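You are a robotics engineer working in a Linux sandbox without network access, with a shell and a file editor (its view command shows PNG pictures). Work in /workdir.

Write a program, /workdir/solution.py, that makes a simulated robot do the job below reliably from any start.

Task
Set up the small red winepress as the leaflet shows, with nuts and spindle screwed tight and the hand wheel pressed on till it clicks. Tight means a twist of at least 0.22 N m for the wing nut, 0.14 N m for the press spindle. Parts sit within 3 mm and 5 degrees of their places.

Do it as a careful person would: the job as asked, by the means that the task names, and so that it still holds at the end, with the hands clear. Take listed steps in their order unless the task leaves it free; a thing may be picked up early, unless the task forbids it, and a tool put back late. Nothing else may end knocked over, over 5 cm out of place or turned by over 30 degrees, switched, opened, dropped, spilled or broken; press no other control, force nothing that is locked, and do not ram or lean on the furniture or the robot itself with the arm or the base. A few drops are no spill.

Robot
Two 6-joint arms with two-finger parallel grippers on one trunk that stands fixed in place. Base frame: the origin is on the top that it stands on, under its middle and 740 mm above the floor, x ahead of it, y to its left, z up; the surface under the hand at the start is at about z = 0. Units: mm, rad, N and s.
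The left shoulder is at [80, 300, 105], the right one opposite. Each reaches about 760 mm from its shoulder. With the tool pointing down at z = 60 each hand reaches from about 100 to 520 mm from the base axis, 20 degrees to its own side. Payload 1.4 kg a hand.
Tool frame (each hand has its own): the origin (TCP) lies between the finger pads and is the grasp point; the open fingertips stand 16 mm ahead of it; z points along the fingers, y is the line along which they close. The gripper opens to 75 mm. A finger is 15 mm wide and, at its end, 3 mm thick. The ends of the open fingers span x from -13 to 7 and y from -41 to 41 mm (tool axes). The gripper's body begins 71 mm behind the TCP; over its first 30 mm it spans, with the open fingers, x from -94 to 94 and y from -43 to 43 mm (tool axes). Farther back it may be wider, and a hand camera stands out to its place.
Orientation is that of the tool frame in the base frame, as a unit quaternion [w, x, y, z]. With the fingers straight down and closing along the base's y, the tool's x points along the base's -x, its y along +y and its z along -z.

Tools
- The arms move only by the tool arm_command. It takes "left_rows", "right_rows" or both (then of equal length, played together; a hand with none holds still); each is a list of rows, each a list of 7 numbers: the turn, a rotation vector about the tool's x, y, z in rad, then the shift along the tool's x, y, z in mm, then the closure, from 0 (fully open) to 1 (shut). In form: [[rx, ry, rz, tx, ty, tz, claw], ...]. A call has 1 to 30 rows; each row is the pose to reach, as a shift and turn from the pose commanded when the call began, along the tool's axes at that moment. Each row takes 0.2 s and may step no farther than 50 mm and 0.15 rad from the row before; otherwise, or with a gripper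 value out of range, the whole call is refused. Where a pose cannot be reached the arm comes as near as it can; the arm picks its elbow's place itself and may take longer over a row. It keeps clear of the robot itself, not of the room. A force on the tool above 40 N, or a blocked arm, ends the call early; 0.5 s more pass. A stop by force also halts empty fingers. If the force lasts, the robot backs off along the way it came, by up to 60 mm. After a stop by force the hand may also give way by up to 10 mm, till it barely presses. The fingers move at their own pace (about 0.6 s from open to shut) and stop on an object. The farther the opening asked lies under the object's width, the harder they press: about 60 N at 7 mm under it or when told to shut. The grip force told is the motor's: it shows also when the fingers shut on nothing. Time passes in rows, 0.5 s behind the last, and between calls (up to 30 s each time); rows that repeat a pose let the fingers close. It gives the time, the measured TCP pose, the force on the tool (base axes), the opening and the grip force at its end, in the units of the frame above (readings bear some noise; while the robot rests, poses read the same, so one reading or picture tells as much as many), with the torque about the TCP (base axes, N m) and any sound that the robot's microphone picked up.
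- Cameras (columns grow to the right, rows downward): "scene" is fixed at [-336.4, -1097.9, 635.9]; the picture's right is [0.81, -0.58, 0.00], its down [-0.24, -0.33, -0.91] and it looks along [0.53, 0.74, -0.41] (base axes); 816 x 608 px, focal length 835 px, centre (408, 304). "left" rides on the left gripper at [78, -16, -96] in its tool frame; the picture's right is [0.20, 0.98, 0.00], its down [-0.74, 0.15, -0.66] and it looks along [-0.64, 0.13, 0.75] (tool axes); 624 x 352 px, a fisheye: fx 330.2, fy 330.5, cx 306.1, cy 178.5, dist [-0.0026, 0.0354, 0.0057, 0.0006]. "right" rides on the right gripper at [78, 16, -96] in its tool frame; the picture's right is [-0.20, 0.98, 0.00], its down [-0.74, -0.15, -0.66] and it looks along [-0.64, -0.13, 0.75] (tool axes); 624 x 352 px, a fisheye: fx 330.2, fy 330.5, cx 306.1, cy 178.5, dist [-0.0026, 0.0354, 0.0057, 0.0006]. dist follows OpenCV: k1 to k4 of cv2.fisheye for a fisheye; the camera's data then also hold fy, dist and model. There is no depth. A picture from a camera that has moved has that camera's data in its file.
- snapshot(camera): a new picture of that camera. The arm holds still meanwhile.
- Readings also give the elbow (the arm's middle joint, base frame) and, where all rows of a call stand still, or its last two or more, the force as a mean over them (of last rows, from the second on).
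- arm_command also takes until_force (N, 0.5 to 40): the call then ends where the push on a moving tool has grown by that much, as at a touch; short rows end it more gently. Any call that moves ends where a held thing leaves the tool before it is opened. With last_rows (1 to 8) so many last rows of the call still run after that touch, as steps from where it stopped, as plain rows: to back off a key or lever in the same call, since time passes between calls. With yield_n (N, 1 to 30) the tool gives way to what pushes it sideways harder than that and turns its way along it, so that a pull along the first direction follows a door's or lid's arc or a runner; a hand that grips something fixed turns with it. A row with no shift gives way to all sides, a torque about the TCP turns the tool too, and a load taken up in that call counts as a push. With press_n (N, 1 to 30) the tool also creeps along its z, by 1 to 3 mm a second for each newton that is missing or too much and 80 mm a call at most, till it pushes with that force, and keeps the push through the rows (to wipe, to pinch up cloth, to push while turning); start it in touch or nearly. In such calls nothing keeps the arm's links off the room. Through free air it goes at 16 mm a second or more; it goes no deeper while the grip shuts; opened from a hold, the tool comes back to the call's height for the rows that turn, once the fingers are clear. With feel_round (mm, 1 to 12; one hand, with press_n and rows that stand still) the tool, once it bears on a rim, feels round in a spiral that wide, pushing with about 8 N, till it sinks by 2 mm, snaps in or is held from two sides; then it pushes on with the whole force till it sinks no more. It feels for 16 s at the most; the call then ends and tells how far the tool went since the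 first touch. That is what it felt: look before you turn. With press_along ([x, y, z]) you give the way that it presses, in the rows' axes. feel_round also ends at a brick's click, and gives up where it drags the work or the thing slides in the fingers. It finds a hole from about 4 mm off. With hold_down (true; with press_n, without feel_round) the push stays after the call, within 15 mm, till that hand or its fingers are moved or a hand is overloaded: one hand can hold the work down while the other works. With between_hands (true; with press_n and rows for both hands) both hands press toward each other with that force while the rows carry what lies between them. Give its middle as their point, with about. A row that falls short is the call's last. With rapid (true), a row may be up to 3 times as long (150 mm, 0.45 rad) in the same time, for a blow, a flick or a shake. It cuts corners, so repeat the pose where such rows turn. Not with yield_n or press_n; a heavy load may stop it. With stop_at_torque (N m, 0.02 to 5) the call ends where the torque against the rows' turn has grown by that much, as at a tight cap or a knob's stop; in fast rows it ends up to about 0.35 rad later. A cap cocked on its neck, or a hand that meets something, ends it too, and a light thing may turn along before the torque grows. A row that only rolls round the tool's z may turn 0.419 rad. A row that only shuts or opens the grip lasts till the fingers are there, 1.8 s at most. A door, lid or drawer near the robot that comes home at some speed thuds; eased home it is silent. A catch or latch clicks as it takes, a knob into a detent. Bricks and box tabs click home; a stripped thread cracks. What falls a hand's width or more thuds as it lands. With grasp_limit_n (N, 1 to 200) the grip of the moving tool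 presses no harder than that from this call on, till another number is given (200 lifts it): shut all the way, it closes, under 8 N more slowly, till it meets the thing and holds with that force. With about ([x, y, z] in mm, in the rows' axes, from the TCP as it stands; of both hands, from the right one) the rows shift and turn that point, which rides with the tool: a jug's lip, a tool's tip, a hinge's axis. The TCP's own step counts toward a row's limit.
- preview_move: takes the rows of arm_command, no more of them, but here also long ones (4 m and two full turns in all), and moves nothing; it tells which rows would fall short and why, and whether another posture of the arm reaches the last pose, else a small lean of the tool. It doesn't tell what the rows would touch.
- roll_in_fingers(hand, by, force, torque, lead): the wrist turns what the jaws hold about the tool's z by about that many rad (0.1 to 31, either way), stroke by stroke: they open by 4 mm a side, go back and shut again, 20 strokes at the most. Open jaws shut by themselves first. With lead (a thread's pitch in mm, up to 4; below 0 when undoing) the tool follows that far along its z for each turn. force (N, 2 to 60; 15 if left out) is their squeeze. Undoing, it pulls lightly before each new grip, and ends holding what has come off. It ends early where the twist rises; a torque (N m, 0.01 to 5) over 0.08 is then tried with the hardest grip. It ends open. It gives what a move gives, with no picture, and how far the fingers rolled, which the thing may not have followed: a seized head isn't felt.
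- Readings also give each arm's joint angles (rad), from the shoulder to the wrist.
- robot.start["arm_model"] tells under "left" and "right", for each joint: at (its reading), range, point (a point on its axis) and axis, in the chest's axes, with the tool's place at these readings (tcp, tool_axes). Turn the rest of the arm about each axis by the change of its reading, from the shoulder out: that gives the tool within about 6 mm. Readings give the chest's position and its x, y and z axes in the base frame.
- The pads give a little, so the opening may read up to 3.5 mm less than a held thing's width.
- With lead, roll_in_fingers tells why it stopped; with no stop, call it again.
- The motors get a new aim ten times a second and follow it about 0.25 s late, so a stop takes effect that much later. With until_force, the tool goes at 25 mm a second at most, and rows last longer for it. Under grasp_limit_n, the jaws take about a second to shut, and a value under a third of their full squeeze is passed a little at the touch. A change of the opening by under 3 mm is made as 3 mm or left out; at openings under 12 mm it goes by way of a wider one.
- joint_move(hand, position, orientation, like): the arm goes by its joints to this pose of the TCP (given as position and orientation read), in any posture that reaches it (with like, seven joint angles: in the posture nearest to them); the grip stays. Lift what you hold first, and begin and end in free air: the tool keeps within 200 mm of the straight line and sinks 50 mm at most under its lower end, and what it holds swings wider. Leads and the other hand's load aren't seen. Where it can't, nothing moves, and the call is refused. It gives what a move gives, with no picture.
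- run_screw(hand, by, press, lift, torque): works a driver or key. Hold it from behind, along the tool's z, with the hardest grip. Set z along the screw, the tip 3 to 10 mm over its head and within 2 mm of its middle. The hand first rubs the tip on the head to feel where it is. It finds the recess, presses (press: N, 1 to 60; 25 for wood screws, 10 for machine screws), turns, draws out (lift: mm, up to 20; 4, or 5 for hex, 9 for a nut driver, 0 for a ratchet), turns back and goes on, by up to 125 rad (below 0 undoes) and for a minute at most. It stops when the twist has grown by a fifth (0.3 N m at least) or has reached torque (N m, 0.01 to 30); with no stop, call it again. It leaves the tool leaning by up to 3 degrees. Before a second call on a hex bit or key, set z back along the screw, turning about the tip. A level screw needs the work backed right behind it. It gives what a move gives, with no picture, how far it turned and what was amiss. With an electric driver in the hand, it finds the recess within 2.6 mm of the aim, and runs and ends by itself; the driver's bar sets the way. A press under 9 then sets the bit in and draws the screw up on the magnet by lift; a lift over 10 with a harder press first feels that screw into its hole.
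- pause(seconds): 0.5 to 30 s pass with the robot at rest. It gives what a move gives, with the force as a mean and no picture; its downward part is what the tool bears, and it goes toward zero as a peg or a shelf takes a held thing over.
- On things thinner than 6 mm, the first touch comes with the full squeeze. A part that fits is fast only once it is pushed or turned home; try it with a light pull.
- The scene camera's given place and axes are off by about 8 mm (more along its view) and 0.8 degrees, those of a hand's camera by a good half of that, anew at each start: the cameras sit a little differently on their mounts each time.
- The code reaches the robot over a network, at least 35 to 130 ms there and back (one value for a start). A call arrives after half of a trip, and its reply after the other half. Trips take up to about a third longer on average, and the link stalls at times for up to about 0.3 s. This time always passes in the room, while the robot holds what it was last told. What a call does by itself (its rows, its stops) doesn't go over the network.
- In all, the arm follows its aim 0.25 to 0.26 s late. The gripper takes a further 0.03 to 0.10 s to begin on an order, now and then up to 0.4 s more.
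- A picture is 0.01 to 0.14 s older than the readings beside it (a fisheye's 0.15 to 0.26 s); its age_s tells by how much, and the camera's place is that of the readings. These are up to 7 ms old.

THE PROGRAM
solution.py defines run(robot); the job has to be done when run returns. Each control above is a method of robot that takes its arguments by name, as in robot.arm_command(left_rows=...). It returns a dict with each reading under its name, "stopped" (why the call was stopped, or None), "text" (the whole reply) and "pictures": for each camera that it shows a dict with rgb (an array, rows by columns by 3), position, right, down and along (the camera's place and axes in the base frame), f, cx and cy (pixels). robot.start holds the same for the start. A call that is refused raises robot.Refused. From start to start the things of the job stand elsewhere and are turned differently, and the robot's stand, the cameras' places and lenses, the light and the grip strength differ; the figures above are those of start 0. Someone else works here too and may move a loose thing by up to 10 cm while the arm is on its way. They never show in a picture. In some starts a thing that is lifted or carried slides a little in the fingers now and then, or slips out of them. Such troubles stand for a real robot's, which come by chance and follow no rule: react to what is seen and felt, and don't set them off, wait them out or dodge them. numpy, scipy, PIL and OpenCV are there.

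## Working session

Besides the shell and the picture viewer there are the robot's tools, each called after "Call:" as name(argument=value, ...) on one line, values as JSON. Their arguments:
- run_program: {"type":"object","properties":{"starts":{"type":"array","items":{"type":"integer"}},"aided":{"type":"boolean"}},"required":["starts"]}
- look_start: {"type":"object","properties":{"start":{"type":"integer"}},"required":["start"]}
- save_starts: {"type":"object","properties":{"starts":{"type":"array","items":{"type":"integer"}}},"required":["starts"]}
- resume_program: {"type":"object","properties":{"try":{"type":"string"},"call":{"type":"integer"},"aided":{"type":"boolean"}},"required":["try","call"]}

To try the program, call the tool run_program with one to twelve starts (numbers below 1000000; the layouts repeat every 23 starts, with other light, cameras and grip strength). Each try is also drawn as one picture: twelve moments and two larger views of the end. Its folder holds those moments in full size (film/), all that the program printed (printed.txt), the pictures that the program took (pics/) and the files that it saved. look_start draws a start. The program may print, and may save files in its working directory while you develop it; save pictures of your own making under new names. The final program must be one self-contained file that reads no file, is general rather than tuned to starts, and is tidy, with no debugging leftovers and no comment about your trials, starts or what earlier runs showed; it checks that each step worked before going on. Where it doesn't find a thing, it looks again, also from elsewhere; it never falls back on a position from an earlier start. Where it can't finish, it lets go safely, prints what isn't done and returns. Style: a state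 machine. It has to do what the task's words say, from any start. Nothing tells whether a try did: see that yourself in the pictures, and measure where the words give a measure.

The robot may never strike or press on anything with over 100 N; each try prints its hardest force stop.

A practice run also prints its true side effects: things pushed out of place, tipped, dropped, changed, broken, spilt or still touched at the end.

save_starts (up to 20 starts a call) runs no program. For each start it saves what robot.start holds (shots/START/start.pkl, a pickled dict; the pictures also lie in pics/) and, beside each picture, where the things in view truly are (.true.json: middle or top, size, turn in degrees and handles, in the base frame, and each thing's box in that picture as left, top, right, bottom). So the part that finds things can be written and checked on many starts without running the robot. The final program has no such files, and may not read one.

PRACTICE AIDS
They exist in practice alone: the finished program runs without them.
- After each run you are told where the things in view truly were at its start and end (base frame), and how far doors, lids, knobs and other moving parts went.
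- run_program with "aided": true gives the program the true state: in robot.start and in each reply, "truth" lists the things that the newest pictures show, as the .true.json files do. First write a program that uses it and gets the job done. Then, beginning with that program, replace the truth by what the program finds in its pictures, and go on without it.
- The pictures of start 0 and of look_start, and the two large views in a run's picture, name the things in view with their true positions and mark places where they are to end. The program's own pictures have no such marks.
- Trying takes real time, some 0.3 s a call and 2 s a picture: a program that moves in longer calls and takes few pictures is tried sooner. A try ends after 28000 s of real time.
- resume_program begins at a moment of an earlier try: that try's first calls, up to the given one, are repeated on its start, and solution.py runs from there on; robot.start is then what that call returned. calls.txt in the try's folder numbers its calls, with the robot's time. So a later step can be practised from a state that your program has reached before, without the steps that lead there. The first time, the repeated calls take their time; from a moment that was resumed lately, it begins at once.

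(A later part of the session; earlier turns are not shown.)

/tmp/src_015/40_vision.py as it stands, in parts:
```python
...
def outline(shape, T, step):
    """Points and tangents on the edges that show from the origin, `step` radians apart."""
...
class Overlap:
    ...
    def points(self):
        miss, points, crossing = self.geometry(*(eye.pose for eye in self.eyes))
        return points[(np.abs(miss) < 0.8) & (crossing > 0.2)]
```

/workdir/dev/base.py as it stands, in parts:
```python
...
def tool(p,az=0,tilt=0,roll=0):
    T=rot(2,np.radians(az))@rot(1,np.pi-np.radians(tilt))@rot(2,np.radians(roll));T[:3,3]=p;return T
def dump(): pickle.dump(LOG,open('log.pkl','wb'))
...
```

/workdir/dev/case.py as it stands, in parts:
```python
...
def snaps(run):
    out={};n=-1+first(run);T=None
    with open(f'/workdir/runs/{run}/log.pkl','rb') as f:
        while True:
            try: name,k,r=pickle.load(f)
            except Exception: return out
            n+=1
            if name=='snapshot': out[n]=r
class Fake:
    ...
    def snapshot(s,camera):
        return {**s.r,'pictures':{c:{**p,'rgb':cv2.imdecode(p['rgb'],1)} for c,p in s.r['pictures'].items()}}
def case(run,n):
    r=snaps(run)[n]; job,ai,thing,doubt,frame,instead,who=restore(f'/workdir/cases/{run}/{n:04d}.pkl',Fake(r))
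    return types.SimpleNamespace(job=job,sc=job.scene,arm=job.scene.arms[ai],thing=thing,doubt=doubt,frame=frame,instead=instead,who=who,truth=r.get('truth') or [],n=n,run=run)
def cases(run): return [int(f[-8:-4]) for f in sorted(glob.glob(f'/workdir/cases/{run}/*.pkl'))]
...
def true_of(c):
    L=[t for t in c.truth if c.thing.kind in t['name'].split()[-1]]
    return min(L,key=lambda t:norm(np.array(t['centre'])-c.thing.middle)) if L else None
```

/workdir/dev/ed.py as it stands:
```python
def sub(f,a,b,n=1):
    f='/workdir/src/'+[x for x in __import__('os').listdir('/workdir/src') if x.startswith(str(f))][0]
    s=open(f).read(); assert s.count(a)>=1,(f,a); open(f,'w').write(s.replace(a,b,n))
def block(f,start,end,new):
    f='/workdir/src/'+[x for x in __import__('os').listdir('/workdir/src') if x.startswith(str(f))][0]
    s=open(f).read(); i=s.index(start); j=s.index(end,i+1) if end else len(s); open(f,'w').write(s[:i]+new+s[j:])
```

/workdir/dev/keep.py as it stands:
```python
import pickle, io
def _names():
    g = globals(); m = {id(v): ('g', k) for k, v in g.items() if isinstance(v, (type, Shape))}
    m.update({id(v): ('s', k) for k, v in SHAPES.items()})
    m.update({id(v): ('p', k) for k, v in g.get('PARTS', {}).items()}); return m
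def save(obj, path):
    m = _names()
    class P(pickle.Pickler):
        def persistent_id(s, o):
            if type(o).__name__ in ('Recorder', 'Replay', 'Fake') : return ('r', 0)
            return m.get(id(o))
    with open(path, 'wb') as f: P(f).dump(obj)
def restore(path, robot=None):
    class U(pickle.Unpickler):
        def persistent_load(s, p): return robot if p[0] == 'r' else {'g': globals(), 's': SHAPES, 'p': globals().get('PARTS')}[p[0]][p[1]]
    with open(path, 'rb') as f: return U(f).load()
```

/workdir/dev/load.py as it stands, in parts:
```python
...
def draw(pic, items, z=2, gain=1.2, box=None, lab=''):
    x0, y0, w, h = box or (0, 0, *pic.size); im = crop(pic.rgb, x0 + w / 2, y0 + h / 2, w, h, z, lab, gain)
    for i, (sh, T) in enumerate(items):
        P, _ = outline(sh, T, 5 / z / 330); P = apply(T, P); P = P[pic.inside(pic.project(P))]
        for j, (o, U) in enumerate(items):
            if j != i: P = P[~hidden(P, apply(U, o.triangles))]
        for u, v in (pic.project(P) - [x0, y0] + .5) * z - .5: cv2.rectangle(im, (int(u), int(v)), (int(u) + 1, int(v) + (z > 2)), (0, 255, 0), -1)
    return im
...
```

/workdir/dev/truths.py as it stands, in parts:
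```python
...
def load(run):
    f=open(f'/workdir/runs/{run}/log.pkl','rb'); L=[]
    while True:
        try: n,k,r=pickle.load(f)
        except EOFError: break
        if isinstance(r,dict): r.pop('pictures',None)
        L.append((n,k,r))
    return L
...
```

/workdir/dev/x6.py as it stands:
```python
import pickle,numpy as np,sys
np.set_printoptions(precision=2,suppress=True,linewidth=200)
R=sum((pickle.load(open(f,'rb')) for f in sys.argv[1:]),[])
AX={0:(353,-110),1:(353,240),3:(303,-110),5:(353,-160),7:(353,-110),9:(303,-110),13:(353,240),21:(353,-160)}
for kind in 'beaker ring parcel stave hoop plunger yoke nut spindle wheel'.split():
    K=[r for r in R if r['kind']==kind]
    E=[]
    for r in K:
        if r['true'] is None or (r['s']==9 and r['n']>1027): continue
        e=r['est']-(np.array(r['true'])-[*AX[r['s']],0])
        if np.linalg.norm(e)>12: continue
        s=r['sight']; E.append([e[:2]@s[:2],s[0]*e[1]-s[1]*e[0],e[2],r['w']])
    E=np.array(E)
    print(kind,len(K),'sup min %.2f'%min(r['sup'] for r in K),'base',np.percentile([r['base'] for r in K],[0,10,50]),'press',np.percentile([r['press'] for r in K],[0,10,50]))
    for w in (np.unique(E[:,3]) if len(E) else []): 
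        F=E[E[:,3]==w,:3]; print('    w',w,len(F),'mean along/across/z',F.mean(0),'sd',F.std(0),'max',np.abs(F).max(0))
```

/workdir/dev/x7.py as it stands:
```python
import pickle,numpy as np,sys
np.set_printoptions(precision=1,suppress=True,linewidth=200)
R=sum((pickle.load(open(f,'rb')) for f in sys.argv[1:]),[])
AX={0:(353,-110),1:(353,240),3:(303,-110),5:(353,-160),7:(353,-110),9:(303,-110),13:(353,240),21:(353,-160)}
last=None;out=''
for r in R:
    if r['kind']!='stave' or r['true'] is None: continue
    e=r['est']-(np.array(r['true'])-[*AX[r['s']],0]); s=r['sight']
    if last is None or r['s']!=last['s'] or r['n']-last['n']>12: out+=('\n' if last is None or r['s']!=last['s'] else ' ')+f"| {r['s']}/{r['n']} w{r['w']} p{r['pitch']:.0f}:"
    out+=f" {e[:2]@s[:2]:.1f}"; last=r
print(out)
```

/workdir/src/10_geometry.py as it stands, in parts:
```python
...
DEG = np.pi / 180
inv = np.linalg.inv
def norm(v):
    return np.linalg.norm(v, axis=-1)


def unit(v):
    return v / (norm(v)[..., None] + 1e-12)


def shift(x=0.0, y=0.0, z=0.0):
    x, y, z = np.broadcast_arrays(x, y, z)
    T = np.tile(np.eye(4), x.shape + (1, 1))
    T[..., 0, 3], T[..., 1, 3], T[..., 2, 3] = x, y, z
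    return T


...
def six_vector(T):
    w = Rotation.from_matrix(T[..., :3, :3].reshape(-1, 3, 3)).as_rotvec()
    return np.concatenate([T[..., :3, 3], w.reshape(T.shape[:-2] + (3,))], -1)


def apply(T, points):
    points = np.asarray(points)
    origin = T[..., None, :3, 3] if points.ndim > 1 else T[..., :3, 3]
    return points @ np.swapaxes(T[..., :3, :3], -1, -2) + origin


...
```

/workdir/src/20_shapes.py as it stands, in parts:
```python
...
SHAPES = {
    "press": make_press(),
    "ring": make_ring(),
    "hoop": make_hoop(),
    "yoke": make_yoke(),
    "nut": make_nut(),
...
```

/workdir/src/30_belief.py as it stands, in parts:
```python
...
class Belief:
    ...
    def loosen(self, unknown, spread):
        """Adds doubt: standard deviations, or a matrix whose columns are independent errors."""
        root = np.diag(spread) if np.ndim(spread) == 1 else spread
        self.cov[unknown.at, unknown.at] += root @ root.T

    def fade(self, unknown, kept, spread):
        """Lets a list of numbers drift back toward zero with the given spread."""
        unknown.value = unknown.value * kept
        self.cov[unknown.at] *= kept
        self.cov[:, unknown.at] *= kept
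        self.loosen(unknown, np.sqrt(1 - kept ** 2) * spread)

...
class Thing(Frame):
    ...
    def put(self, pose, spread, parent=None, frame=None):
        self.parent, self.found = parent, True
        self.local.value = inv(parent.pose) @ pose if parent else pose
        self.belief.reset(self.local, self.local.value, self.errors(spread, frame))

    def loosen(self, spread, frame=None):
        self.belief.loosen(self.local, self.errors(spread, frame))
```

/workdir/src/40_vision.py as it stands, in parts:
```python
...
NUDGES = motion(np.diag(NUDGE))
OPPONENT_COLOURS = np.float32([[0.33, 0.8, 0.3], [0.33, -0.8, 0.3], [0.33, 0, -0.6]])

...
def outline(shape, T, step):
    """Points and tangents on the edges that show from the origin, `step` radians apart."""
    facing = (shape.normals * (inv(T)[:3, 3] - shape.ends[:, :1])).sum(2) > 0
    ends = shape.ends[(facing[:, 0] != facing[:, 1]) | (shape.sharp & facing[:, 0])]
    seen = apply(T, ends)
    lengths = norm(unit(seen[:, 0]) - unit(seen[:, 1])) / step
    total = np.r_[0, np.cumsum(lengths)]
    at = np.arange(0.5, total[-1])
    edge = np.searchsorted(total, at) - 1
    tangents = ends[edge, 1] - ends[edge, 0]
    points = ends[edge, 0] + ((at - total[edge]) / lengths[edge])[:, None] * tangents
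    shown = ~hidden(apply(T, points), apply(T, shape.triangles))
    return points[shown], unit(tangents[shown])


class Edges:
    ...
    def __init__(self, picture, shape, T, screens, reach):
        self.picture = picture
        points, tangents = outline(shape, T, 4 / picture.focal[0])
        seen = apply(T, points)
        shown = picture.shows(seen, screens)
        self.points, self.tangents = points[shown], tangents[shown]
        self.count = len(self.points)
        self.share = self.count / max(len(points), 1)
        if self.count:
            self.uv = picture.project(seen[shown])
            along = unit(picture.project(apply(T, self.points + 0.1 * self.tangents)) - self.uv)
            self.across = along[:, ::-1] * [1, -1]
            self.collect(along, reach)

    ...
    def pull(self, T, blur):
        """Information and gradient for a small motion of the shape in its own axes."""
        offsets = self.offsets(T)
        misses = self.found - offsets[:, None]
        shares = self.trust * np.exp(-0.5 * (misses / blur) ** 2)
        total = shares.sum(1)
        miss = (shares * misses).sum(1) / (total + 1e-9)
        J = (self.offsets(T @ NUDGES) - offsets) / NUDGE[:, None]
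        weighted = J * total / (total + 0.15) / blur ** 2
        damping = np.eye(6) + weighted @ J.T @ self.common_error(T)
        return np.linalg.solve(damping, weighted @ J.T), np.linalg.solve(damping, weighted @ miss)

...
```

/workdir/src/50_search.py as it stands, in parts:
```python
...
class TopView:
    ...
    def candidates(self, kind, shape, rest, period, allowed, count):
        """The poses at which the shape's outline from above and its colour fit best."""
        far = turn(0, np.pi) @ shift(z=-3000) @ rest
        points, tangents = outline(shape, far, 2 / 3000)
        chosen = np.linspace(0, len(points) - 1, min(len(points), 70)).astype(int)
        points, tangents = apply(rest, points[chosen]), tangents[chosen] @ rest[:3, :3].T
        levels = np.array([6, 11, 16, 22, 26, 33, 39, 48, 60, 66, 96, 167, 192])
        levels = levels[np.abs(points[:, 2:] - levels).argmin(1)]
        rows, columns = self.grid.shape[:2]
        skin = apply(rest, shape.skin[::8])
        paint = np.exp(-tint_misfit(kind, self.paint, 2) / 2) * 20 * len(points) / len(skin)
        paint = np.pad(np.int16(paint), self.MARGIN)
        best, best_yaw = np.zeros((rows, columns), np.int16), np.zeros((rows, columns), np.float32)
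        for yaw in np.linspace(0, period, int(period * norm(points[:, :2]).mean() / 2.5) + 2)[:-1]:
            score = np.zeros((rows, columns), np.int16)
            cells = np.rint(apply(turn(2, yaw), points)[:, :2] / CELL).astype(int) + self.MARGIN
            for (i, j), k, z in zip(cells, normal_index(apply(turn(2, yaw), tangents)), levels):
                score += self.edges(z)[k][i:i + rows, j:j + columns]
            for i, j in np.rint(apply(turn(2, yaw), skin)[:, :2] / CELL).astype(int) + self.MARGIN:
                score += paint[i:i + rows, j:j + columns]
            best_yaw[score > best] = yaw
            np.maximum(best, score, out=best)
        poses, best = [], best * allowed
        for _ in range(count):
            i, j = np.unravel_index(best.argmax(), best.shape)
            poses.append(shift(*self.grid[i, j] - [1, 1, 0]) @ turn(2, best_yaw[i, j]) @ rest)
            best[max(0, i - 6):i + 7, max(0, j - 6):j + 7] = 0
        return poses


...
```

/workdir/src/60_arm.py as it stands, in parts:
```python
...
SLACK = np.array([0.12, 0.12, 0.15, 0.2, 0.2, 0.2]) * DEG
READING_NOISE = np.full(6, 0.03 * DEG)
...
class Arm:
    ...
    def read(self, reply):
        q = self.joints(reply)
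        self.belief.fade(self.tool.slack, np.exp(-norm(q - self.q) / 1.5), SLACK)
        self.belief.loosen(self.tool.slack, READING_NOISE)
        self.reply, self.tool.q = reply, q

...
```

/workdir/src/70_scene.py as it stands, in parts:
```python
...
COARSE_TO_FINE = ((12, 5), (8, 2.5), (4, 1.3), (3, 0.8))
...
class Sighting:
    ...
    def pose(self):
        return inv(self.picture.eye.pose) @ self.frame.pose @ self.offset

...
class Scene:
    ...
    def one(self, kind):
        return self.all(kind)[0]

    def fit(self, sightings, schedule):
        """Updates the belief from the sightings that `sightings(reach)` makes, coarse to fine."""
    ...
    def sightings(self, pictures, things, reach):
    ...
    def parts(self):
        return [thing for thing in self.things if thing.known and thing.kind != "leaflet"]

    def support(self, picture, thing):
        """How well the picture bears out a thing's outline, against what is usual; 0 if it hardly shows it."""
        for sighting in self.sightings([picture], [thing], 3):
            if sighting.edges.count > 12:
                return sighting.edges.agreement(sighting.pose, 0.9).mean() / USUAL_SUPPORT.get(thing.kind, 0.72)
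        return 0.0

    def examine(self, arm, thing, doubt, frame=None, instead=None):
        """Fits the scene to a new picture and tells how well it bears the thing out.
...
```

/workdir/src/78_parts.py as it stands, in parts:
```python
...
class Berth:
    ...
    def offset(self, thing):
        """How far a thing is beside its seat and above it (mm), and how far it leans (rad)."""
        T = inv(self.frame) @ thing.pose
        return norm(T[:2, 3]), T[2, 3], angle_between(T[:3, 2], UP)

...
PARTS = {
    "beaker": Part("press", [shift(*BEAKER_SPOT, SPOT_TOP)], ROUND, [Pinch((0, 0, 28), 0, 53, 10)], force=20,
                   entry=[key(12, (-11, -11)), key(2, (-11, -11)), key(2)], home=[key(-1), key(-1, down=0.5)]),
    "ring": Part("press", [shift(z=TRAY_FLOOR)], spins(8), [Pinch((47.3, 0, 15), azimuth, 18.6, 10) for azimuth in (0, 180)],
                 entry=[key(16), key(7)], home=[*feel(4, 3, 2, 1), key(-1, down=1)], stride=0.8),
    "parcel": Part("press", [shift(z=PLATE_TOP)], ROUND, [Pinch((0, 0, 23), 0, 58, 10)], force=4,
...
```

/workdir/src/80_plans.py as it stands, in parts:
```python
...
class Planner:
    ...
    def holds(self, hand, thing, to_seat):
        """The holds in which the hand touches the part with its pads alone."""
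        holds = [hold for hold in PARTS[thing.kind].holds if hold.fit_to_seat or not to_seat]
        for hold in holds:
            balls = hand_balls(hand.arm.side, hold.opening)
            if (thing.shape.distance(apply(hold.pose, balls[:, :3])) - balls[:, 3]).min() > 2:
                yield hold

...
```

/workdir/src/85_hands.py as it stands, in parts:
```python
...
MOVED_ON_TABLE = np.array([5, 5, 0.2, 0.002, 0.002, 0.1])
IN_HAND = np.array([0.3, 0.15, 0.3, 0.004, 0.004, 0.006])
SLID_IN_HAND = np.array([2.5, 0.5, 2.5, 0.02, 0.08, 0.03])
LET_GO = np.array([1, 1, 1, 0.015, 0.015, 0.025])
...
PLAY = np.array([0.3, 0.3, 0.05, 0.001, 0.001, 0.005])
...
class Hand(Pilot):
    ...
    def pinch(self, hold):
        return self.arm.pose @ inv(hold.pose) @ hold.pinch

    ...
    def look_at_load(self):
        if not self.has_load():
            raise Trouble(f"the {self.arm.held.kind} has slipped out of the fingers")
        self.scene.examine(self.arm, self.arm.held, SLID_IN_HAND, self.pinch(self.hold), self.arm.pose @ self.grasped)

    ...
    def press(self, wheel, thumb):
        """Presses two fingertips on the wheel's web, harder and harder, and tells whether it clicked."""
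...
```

```bash
cd /workdir && export OMP_NUM_THREADS=1 OPENBLAS_NUM_THREADS=1; cat > dev/x9.py <<'E'
# grasp-only in-hand pose against the truth (uses the tool pose fitted without the load)
exec(open('/workdir/dev/case.py').read())
AX={0:(353,-110),1:(353,240),3:(303,-110),5:(353,-160),7:(353,-110),9:(303,-110),13:(353,240),21:(353,-160)}
rows=[]
for s in map(int,sys.argv[2:]):
    run=f'018_start{s}'; seen=None
    for n in cases(run):
        c=case(run,n)
        if c.who!='look_at_load' or c.job.berth is None or c.job.berth.offset(c.thing)[0]>20: continue
        g=c.job.hand.grasped
        if seen is not None and np.allclose(seen[0],g) and seen[1]>=2: continue
        seen=(g,seen[1]+1 if seen is not None and np.allclose(seen[0],g) else 1)
        t=true_of(c); sc=c.sc; pic=c.arm.snapshot(); c.thing.local.value=g
        near=[o for o in sc.parts() if o is not c.thing and norm(o.middle-c.arm.eye.pose[:3,3])<200+o.shape.radius]
        sc.fit(lambda reach: sc.sightings([pic],near,reach),COARSE_TO_FINE)
        P=sc.press.pose; est=apply(inv(P),c.thing.middle); sight=unit((c.thing.middle-c.arm.eye.pose[:3,3])*[1,1,0])@P[:3,:3]
        rows.append(dict(s=s,n=n,kind=c.thing.kind,est=est,true=t and t['centre'],sight=sight,sup=sc.support(pic,c.thing),base=0,press=0,pitch=c.job.hand.hold.pitch/DEG,w=c.job.hand.hold.width))
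pickle.dump(rows,open(sys.argv[1],'wb'))
E
(timeout 560 python3 dev/x9.py v/x9a.pkl 0 1 3 5 &  timeout 560 python3 dev/x9.py v/x9b.pkl 7 9 13 21; wait); python3 dev/x6.py v/x9a.pkl v/x9b.pkl | cut -c1-110; python3 dev/x7.py v/x9a.pkl v/x9b.pkl
```

```text
beaker 18 sup min 0.28 base [0. 0. 0.] press [0. 0. 0.]
    w 53.0 18 mean along/across/z [ 0.41  0.   -0.6 ] sd [0.65 0.41 0.87] max [2.12 0.83 1.81]
ring 18 sup min 0.15 base [0. 0. 0.] press [0. 0. 0.]
    w 18.6 18 mean along/across/z [ 0.32  0.18 -0.13] sd [0.94 0.52 1.17] max [2.01 1.32 3.06]
parcel 16 sup min 0.39 base [0. 0. 0.] press [0. 0. 0.]
    w 58.0 16 mean along/across/z [ 0.28 -0.11 -0.59] sd [0.63 0.26 1.17] max [1.42 0.57 2.1 ]
stave 128 sup min 0.29 base [0. 0. 0.] press [0. 0. 0.]
    w 12.0 104 mean along/across/z [-0.58 -0.04 -0.68] sd [0.98 0.38 1.04] max [3.11 0.97 3.  ]
    w 26.0 24 mean along/across/z [-0.23  0.15 -0.01] sd [0.78 0.44 1.46] max [1.97 1.05 4.28]
hoop 16 sup min 0.18 base [0. 0. 0.] press [0. 0. 0.]
    w 15.0 16 mean along/across/z [ 0.39 -0.46  0.35] sd [0.52 0.39 1.3 ] max [1.5  1.08 3.55]
plunger 16 sup min 0.20 base [0. 0. 0.] press [0. 0. 0.]
    w 27.8 16 mean along/across/z [1.75 0.16 0.95] sd [0.49 0.43 2.21] max [2.8  0.8  6.85]
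yoke 14 sup min 0.37 base [0. 0. 0.] press [0. 0. 0.]
    w 27.8 14 mean along/across/z [-0.14  0.04 -0.29] sd [0.8  0.34 0.54] max [1.46 0.66 1.04]
nut 28 sup min 0.16 base [0. 0. 0.] press [0. 0. 0.]
    w 37.6 28 mean along/across/z [0.63 0.12 0.32] sd [0.69 0.41 1.  ] max [2.07 1.01 3.35]
spindle 14 sup min 0.27 base [0. 0. 0.] press [0. 0. 0.]
wheel 14 sup min 0.14 base [0. 0. 0.] press [0. 0. 0.]

| 0/206 w12 p30: -0.5 -0.9 | 0/234 w12 p40: -0.2 -0.3 | 0/254 w12 p45: 1.4 1.1 | 0/280 w12 p50: -1.4 -0.8 | 0/304 w12 p40: -0.6 -1.0 | 0/329 w12 p60: -2.7 -2.5 | 0/379 w12 p30: -0.1 0.3 | 0/403 w12 p30: -0.6 -0.9
| 1/135 w26 p20: 0.4 0.7 | 1/161 w12 p30: -1.8 -1.6 | 1/183 w26 p20: 0.9 0.5 | 1/203 w12 p20: -1.2 -0.6 | 1/227 w12 p30: -0.7 -1.2 | 1/247 w12 p25: 0.8 0.3 | 1/268 w12 p15: -0.8 -0.9 | 1/288 w12 p25: -1.1 -0.7
| 3/158 w26 p30: -1.2 -1.3 | 3/178 w12 p35: -1.3 -1.7 | 3/199 w12 p35: -0.3 0.1 | 3/225 w12 p45: -1.7 -2.4 | 3/249 w26 p25: 0.2 0.6 | 3/273 w12 p30: -0.6 0.6 | 3/297 w12 p20: -0.0 -0.6 | 3/322 w26 p50: 0.4 -0.4
| 5/248 w26 p40: -0.2 0.3 | 5/269 w12 p35: -0.2 -0.7 | 5/291 w12 p35: -0.6 -1.1 | 5/315 w12 p40: -0.2 -0.9 | 5/335 w12 p40: -0.2 -0.6 | 5/362 w12 p40: 0.3 -0.2 | 5/411 w12 p45: -1.7 -2.6 | 5/531 w12 p40: 0.7 0.4
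| 7/126 w12 p30: -0.3 -1.1 | 7/152 w12 p50: -2.4 -3.1 | 7/193 w12 p30: -2.1 -2.1 | 7/214 w12 p60: 2.3 2.1 | 7/238 w12 p35: 0.3 -0.8 | 7/271 w12 p35: 0.1 -0.2 | 7/293 w12 p30: 0.5 0.2 | 7/345 w12 p25: -0.6 -1.0
| 9/198 w12 p25: -1.5 -1.8 | 9/221 w12 p30: 1.2 0.5 | 9/245 w12 p35: -2.1 -1.2 | 9/297 w12 p20: -1.0 -0.7 | 9/367 w12 p30: 0.3 -0.6 | 9/391 w26 p25: -0.1 -0.2 | 9/415 w12 p20: -0.2 0.6 | 9/457 w12 p25: -0.8 -0.9
| 13/137 w26 p20: 0.0 0.5 | 13/160 w12 p30: -0.5 -1.1 | 13/180 w26 p20: -0.0 0.4 | 13/202 w12 p20: -0.6 -0.1 | 13/225 w12 p30: -1.3 -1.8 | 13/245 w12 p25: -1.2 -1.5 | 13/266 w12 p15: -0.5 -0.4 | 13/286 w12 p25: -0.9 -1.1
| 21/131 w26 p25: -0.6 -1.3 | 21/151 w12 p40: 0.3 -0.5 | 21/194 w12 p30: -0.1 0.1 | 21/218 w26 p50: -1.3 -0.9 | 21/240 w12 p45: -0.2 -0.5 | 21/264 w26 p45: -1.2 -2.0 | 21/323 w12 p35: 1.4 0.7 | 21/375 w12 p25: 0.0 0.3
```

```bash
cd /workdir && export OMP_NUM_THREADS=1 OPENBLAS_NUM_THREADS=1; cp -r src /tmp/src_018; cat > dev/holds.py <<'E'
# open-loop replay of each hold with the present estimator: holds.py OUT 'python overrides' kinds starts...
exec(open('/workdir/dev/case.py').read())
AX={0:(353,-110),1:(353,240),3:(303,-110),5:(353,-160),7:(353,-110),9:(303,-110),13:(353,240),21:(353,-160)}
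exec(sys.argv[2]); KINDS=sys.argv[3].split(',')
@functools.cache
def index(run):
    f=f'/workdir/cases/{run}.idx'
    if not os.path.exists(f):
        out=[]
        for n in cases(run):
            c=case(run,n); out.append((n,c.who,c.thing.kind,c.arm.tool.q,c.job.hand.grasped if c.who=='look_at_load' else None,c.job.berth is not None and c.job.berth.offset(c.thing)[0]<20))
        pickle.dump(out,open(f,'wb'))
    return pickle.load(open(f,'rb'))
rows=[]
for s in map(int,sys.argv[4:]):
    run=f'018_start{s}'; c=None; count=0
    for n,who,kind,q,g,near in index(run):
        if who!='look_at_load' or (kind not in KINDS and KINDS!=['all']): continue
        if c is None or not np.allclose(g,c.job.hand.grasped):
            c=case(run,n); count=0; hand=c.job.hand; sc=c.sc
            for t in sc.things: t.shape=SHAPES[t.kind]
            c.thing.put(c.thing.pose,IN_HAND,c.arm.tool,hand.pinch(hand.hold))
        else:
            count+=1
            if count>5: continue
            sc.belief.fade(c.arm.tool.slack,np.exp(-(norm(q-c.arm.q)+0.05)/1.5),SLACK); sc.belief.loosen(c.arm.tool.slack,2*READING_NOISE); c.arm.tool.q=q
            c.arm.robot=Fake(snaps(run)[n])
            if count>1: sc.one(PARTS[kind].base).loosen(PLAY)
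        l0=c.thing.local.value; hand.look_at_load(); pic=c.arm.snapshot(); c.truth=snaps(run)[n].get('truth') or []
        if not near: continue
        t=true_of(c); P=sc.press.pose; est=apply(inv(P),c.thing.middle); sight=unit((c.thing.middle-c.arm.eye.pose[:3,3])*[1,1,0])@P[:3,:3]
        rows.append(dict(s=s,n=n,kind=kind,est=est,true=t and t['centre'],sight=sight,sup=sc.support(pic,c.thing),base=0,press=0,pitch=hand.hold.pitch/DEG,w=hand.hold.width,moved=six_vector(inv(g)@c.thing.local.value)))
pickle.dump(rows,open(sys.argv[1],'wb'))
E
cat > dev/holds.sh <<'E'
#!/bin/bash
cd /workdir; export OMP_NUM_THREADS=1 OPENBLAS_NUM_THREADS=1
timeout 550 python3 dev/holds.py v/ha.pkl "$1" $2 0 1 3 5 & timeout 550 python3 dev/holds.py v/hb.pkl "$1" $2 7 9 13 21; wait
python3 dev/x6.py v/ha.pkl v/hb.pkl
E
chmod +x dev/holds.sh; python3 - <<'E'
s=open('/workdir/dev/x6.py').read()
s=s.replace("    E=[]\n","    if not K: continue\n    E=[]\n").replace(""",'base',np.percentile([r['base'] for r in K],[0,10,50]),'press',np.percentile([r['press'] for r in K],[0,10,50]))""",""",'mean %.2f'%np.mean([r['sup'] for r in K]),'rot rms %.2f'%np.degrees(np.sqrt(np.mean([r.get('moved',np.zeros(6))[3:]**2 for r in K])*3)))""")
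open('/workdir/dev/x6.py','w').write(s)
E
time dev/holds.sh "" stave
```

```text
stave 150 sup min 0.72 mean 0.97 rot rms 1.94
    w 12.0 122 mean along/across/z [-0.92 -0.07 -0.16] sd [1.28 0.4  0.76] max [7.31 1.15 3.48]
    w 26.0 28 mean along/across/z [-0.86 -0.02 -0.02] sd [0.66 0.31 0.68] max [2.   0.59 1.64]
real	1m46.590s
user	3m21.477s
sys	0m6.814s
```

```bash
cd /workdir && python3 - <<'E'
exec(open('/workdir/dev/ed.py').read())
sub(85,"IN_HAND = np.array([0.3, 0.15, 0.3, 0.004, 0.004, 0.006])\nSLID_IN_HAND = np.array([2.5, 0.5, 2.5, 0.02, 0.08, 0.03])","IN_HAND = np.array([0.8, 0.25, 0.8, 0.006, 0.008, 0.01])\nSLID_IN_HAND = np.array([1, 1, 4, 0.015, 0.015, 0.02])")
sub(85,"self.scene.examine(self.arm, self.arm.held, SLID_IN_HAND, self.pinch(self.hold), self.arm.pose @ self.grasped)","self.scene.examine(self.arm, self.arm.held, SLID_IN_HAND, shift(*self.pinch(self.hold)[:3, 3]))")
sub(40,"    return points[shown], unit(tangents[shown])\n","    return points[shown], unit(tangents[shown]), edge[shown]\n")
sub(40,"        points, tangents = outline(shape, T, 4 / picture.focal[0])","        points, tangents, lines = outline(shape, T, 4 / picture.focal[0])")
sub(40,"        self.points, self.tangents = points[shown], tangents[shown]","        self.points, self.tangents, self.lines = points[shown], tangents[shown], lines[shown]")
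sub(40,'''    """Points and tangents on the edges that show from the origin, `step` radians apart."""''','''    """Points, `step` radians apart, on the edges that show from the origin, with their tangents and edge numbers."""''')
sub(40,"""        weighted = J * total / (total + 0.15) / blur ** 2
""","""        weights = total / (total + 0.15) / blur ** 2
        weighted = J * weights
        shared = np.array([np.bincount(self.lines, row) for row in weighted])
        weighted -= (shared / (np.bincount(self.lines, weights) + EDGE_BIAS ** -2))[:, self.lines] * weights
""")
sub(40,"OPPONENT_COLOURS =","EDGE_BIAS = 0.3\nOPPONENT_COLOURS =")
sub(50,"points, tangents = outline(shape, far, 2 / 3000)","points, tangents, _ = outline(shape, far, 2 / 3000)")
E
sed -i 's/P, _ = outline/P, *_ = outline/' dev/load.py; dev/holds.sh "EDGE_BIAS=0.001" stave;  dev/holds.sh "EDGE_BIAS=0.35" stave; python3 dev/x7.py v/ha.pkl v/hb.pkl
```

```text
stave 150 sup min 0.69 mean 0.96 rot rms 1.64
    w 12.0 122 mean along/across/z [-1.01 -0.06 -0.36] sd [1.34 0.43 0.82] max [7.66 1.15 2.29]
    w 26.0 28 mean along/across/z [-0.93 -0.01  0.21] sd [1.   0.33 0.97] max [3.46 0.62 2.22]
stave 150 sup min 0.69 mean 0.94 rot rms 1.25
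    w 12.0 122 mean along/across/z [-0.59 -0.06 -0.41] sd [0.8  0.42 0.9 ] max [2.61 1.06 2.99]
    w 26.0 28 mean along/across/z [-0.84 -0.    0.06] sd [0.7  0.33 1.05] max [2.68 0.62 2.17]

| 0/206 w12 p30: -0.5 -1.2 | 0/234 w12 p40: -0.5 -0.7 | 0/254 w12 p45: 1.1 0.5 | 0/280 w12 p50: -1.2 -0.7 | 0/304 w12 p40: 0.3 -0.1 | 0/329 w12 p60: -2.1 -1.8 -1.7 -1.6 -0.7 | 0/379 w12 p30: -1.1 -0.9 | 0/403 w12 p30: -0.6 -1.0
| 1/135 w26 p20: -0.5 -0.4 -0.8 | 1/161 w12 p30: -0.6 -0.6 | 1/183 w26 p20: 0.4 -0.3 | 1/203 w12 p20: -1.1 -0.7 | 1/227 w12 p30: -0.4 -1.1 | 1/247 w12 p25: 0.2 -0.4 | 1/268 w12 p15: -0.0 -0.2 | 1/288 w12 p25: -0.8 -0.4
| 3/158 w26 p30: -0.8 -0.7 | 3/178 w12 p35: -1.2 -1.2 | 3/199 w12 p35: -0.3 0.6 0.9 | 3/225 w12 p45: -1.1 -1.7 | 3/249 w26 p25: -0.5 -0.4 | 3/273 w12 p30: -0.6 0.5 | 3/297 w12 p20: 0.0 -0.7 | 3/322 w26 p50: -1.8 -2.7
| 5/248 w26 p40: -0.6 -0.2 | 5/269 w12 p35: -0.1 -0.6 | 5/291 w12 p35: -0.7 -1.2 | 5/315 w12 p40: 0.1 -0.5 | 5/335 w12 p40: -0.3 -1.0 -1.8 | 5/362 w12 p40: -0.3 -1.2 -1.1 -1.7 -1.2 | 5/411 w12 p45: -1.2 -2.3 -2.6 -1.4 -2.0 | 5/531 w12 p40: 0.6 0.0
| 7/126 w12 p30: 0.4 -0.4 | 7/152 w12 p50: -2.0 -2.5 | 7/193 w12 p30: -0.9 -0.9 | 7/214 w12 p60: 2.0 1.4 | 7/238 w12 p35: 0.1 -1.0 -0.5 | 7/271 w12 p35: -0.1 -0.6 | 7/293 w12 p30: 0.1 -0.3 0.4 | 7/345 w12 p25: 0.0 -0.5
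| 9/198 w12 p25: -2.3 -2.6 | 9/221 w12 p30: -0.3 -1.0 | 9/245 w12 p35: -1.2 -0.2 -0.1 | 9/297 w12 p20: -1.0 -0.7 -0.3 -0.9 -0.9 | 9/367 w12 p30: 0.1 -1.0 | 9/391 w26 p25: -0.1 0.3 | 9/415 w12 p20: -0.4 0.2 | 9/457 w12 p25: -0.4 -0.7
| 13/137 w26 p20: -0.6 -0.3 | 13/160 w12 p30: 0.0 -0.7 | 13/180 w26 p20: -0.8 -0.6 | 13/202 w12 p20: -0.7 -0.5 | 13/225 w12 p30: -1.4 -2.2 | 13/245 w12 p25: -0.5 -1.0 | 13/266 w12 p15: -0.2 -0.0 | 13/286 w12 p25: -0.3 -0.6
| 21/131 w26 p25: -0.4 -0.9 | 21/151 w12 p40: 0.3 -0.5 | 21/194 w12 p30: 0.2 0.3 | 21/218 w26 p50: -1.3 -1.1 | 21/240 w12 p45: 0.2 -0.1 | 21/264 w26 p45: -1.3 -1.8 -1.3 -1.9 -2.0 | 21/323 w12 p35: 0.8 0.0 -0.4 | 21/375 w12 p25: -0.2 -0.2
```

```bash
cd /workdir && dev/holds.sh "EDGE_BIAS=0.6" stave; dev/holds.sh "EDGE_BIAS=0.35;IN_HAND=np.array([0.8, 0.25, 0.8, 0.006, 0.004, 0.01]);SLID_IN_HAND=np.array([1,1,4,.008,.008,.02])" stave;  dev/holds.sh "EDGE_BIAS=0.35" beaker,ring,parcel,hoop,plunger,yoke,nut,spindle,wheel
```

```text
stave 150 sup min 0.66 mean 0.93 rot rms 0.98
    w 12.0 122 mean along/across/z [-0.46 -0.08 -0.43] sd [0.82 0.41 0.79] max [2.72 1.01 2.42]
    w 26.0 28 mean along/across/z [-0.59 -0.01  0.09] sd [0.56 0.29 1.06] max [1.84 0.63 2.1 ]
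stave 150 sup min 0.69 mean 0.94 rot rms 1.15
    w 12.0 122 mean along/across/z [-0.61 -0.06 -0.51] sd [0.96 0.44 0.96] max [4.12 1.35 3.02]
    w 26.0 28 mean along/across/z [-0.81 -0.   -0.04] sd [0.7  0.32 1.06] max [2.7  0.63 2.13]
beaker 23 sup min 0.82 mean 1.04 rot rms 0.41
    w 53.0 23 mean along/across/z [ 0.67 -0.02 -0.46] sd [1.53 0.39 0.57] max [5.39 0.68 1.55]
ring 22 sup min 0.93 mean 1.02 rot rms 0.33
    w 18.6 22 mean along/across/z [-0.07  0.02 -0.03] sd [0.28 0.34 0.34] max [0.73 0.62 0.66]
parcel 16 sup min 1.17 mean 1.35 rot rms 0.95
    w 58.0 16 mean along/across/z [ 0.26 -0.16 -1.44] sd [0.34 0.27 0.58] max [0.8  0.73 2.08]
hoop 17 sup min 1.01 mean 1.09 rot rms 0.24
    w 15.0 17 mean along/across/z [ 0.21 -0.19  0.51] sd [0.33 0.37 0.43] max [0.75 0.92 1.33]
plunger 17 sup min 0.83 mean 0.97 rot rms 0.58
    w 27.8 17 mean along/across/z [1.91 0.01 0.22] sd [0.28 0.31 0.52] max [2.38 0.56 1.77]
yoke 14 sup min 0.88 mean 0.99 rot rms 0.28
    w 27.8 14 mean along/across/z [0.03 0.02 0.59] sd [0.49 0.36 0.28] max [1.09 0.68 1.14]
nut 30 sup min 0.74 mean 1.01 rot rms 0.48
    w 37.6 30 mean along/across/z [0.28 0.12 0.3 ] sd [0.58 0.35 0.53] max [1.29 1.05 1.8 ]
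spindle 15 sup min 0.79 mean 0.96 rot rms 1.59
wheel 14 sup min 0.91 mean 0.99 rot rms 0.62
```

```bash
cd /workdir && grep "examine plunger" runs/018_start1/dev.txt | head -3 | cut -c1-40;  python3 - <<'E'
import cv2,numpy as np,re
ims=[]
for run,k in(('018_start1',1),('018_start13',2)):
    n=int(re.findall(r'\[(\d+)\]  examine plunger',open(f'/workdir/runs/{run}/dev.txt').read())[k])
    ims.append(cv2.resize(cv2.imread(f'/workdir/runs/{run}/ov/{n:04d}.jpg')[0:440,400:850],None,fx=1.7,fy=1.7,interpolation=cv2.INTER_CUBIC))
cv2.imwrite('/workdir/v/a.png',np.hstack(ims))
E
```

```text
[325]  examine plunger sup 1.08 moved (-
[327]  examine plunger sup 0.94 moved (0
[332]  examine plunger sup 0.89 moved (0
```

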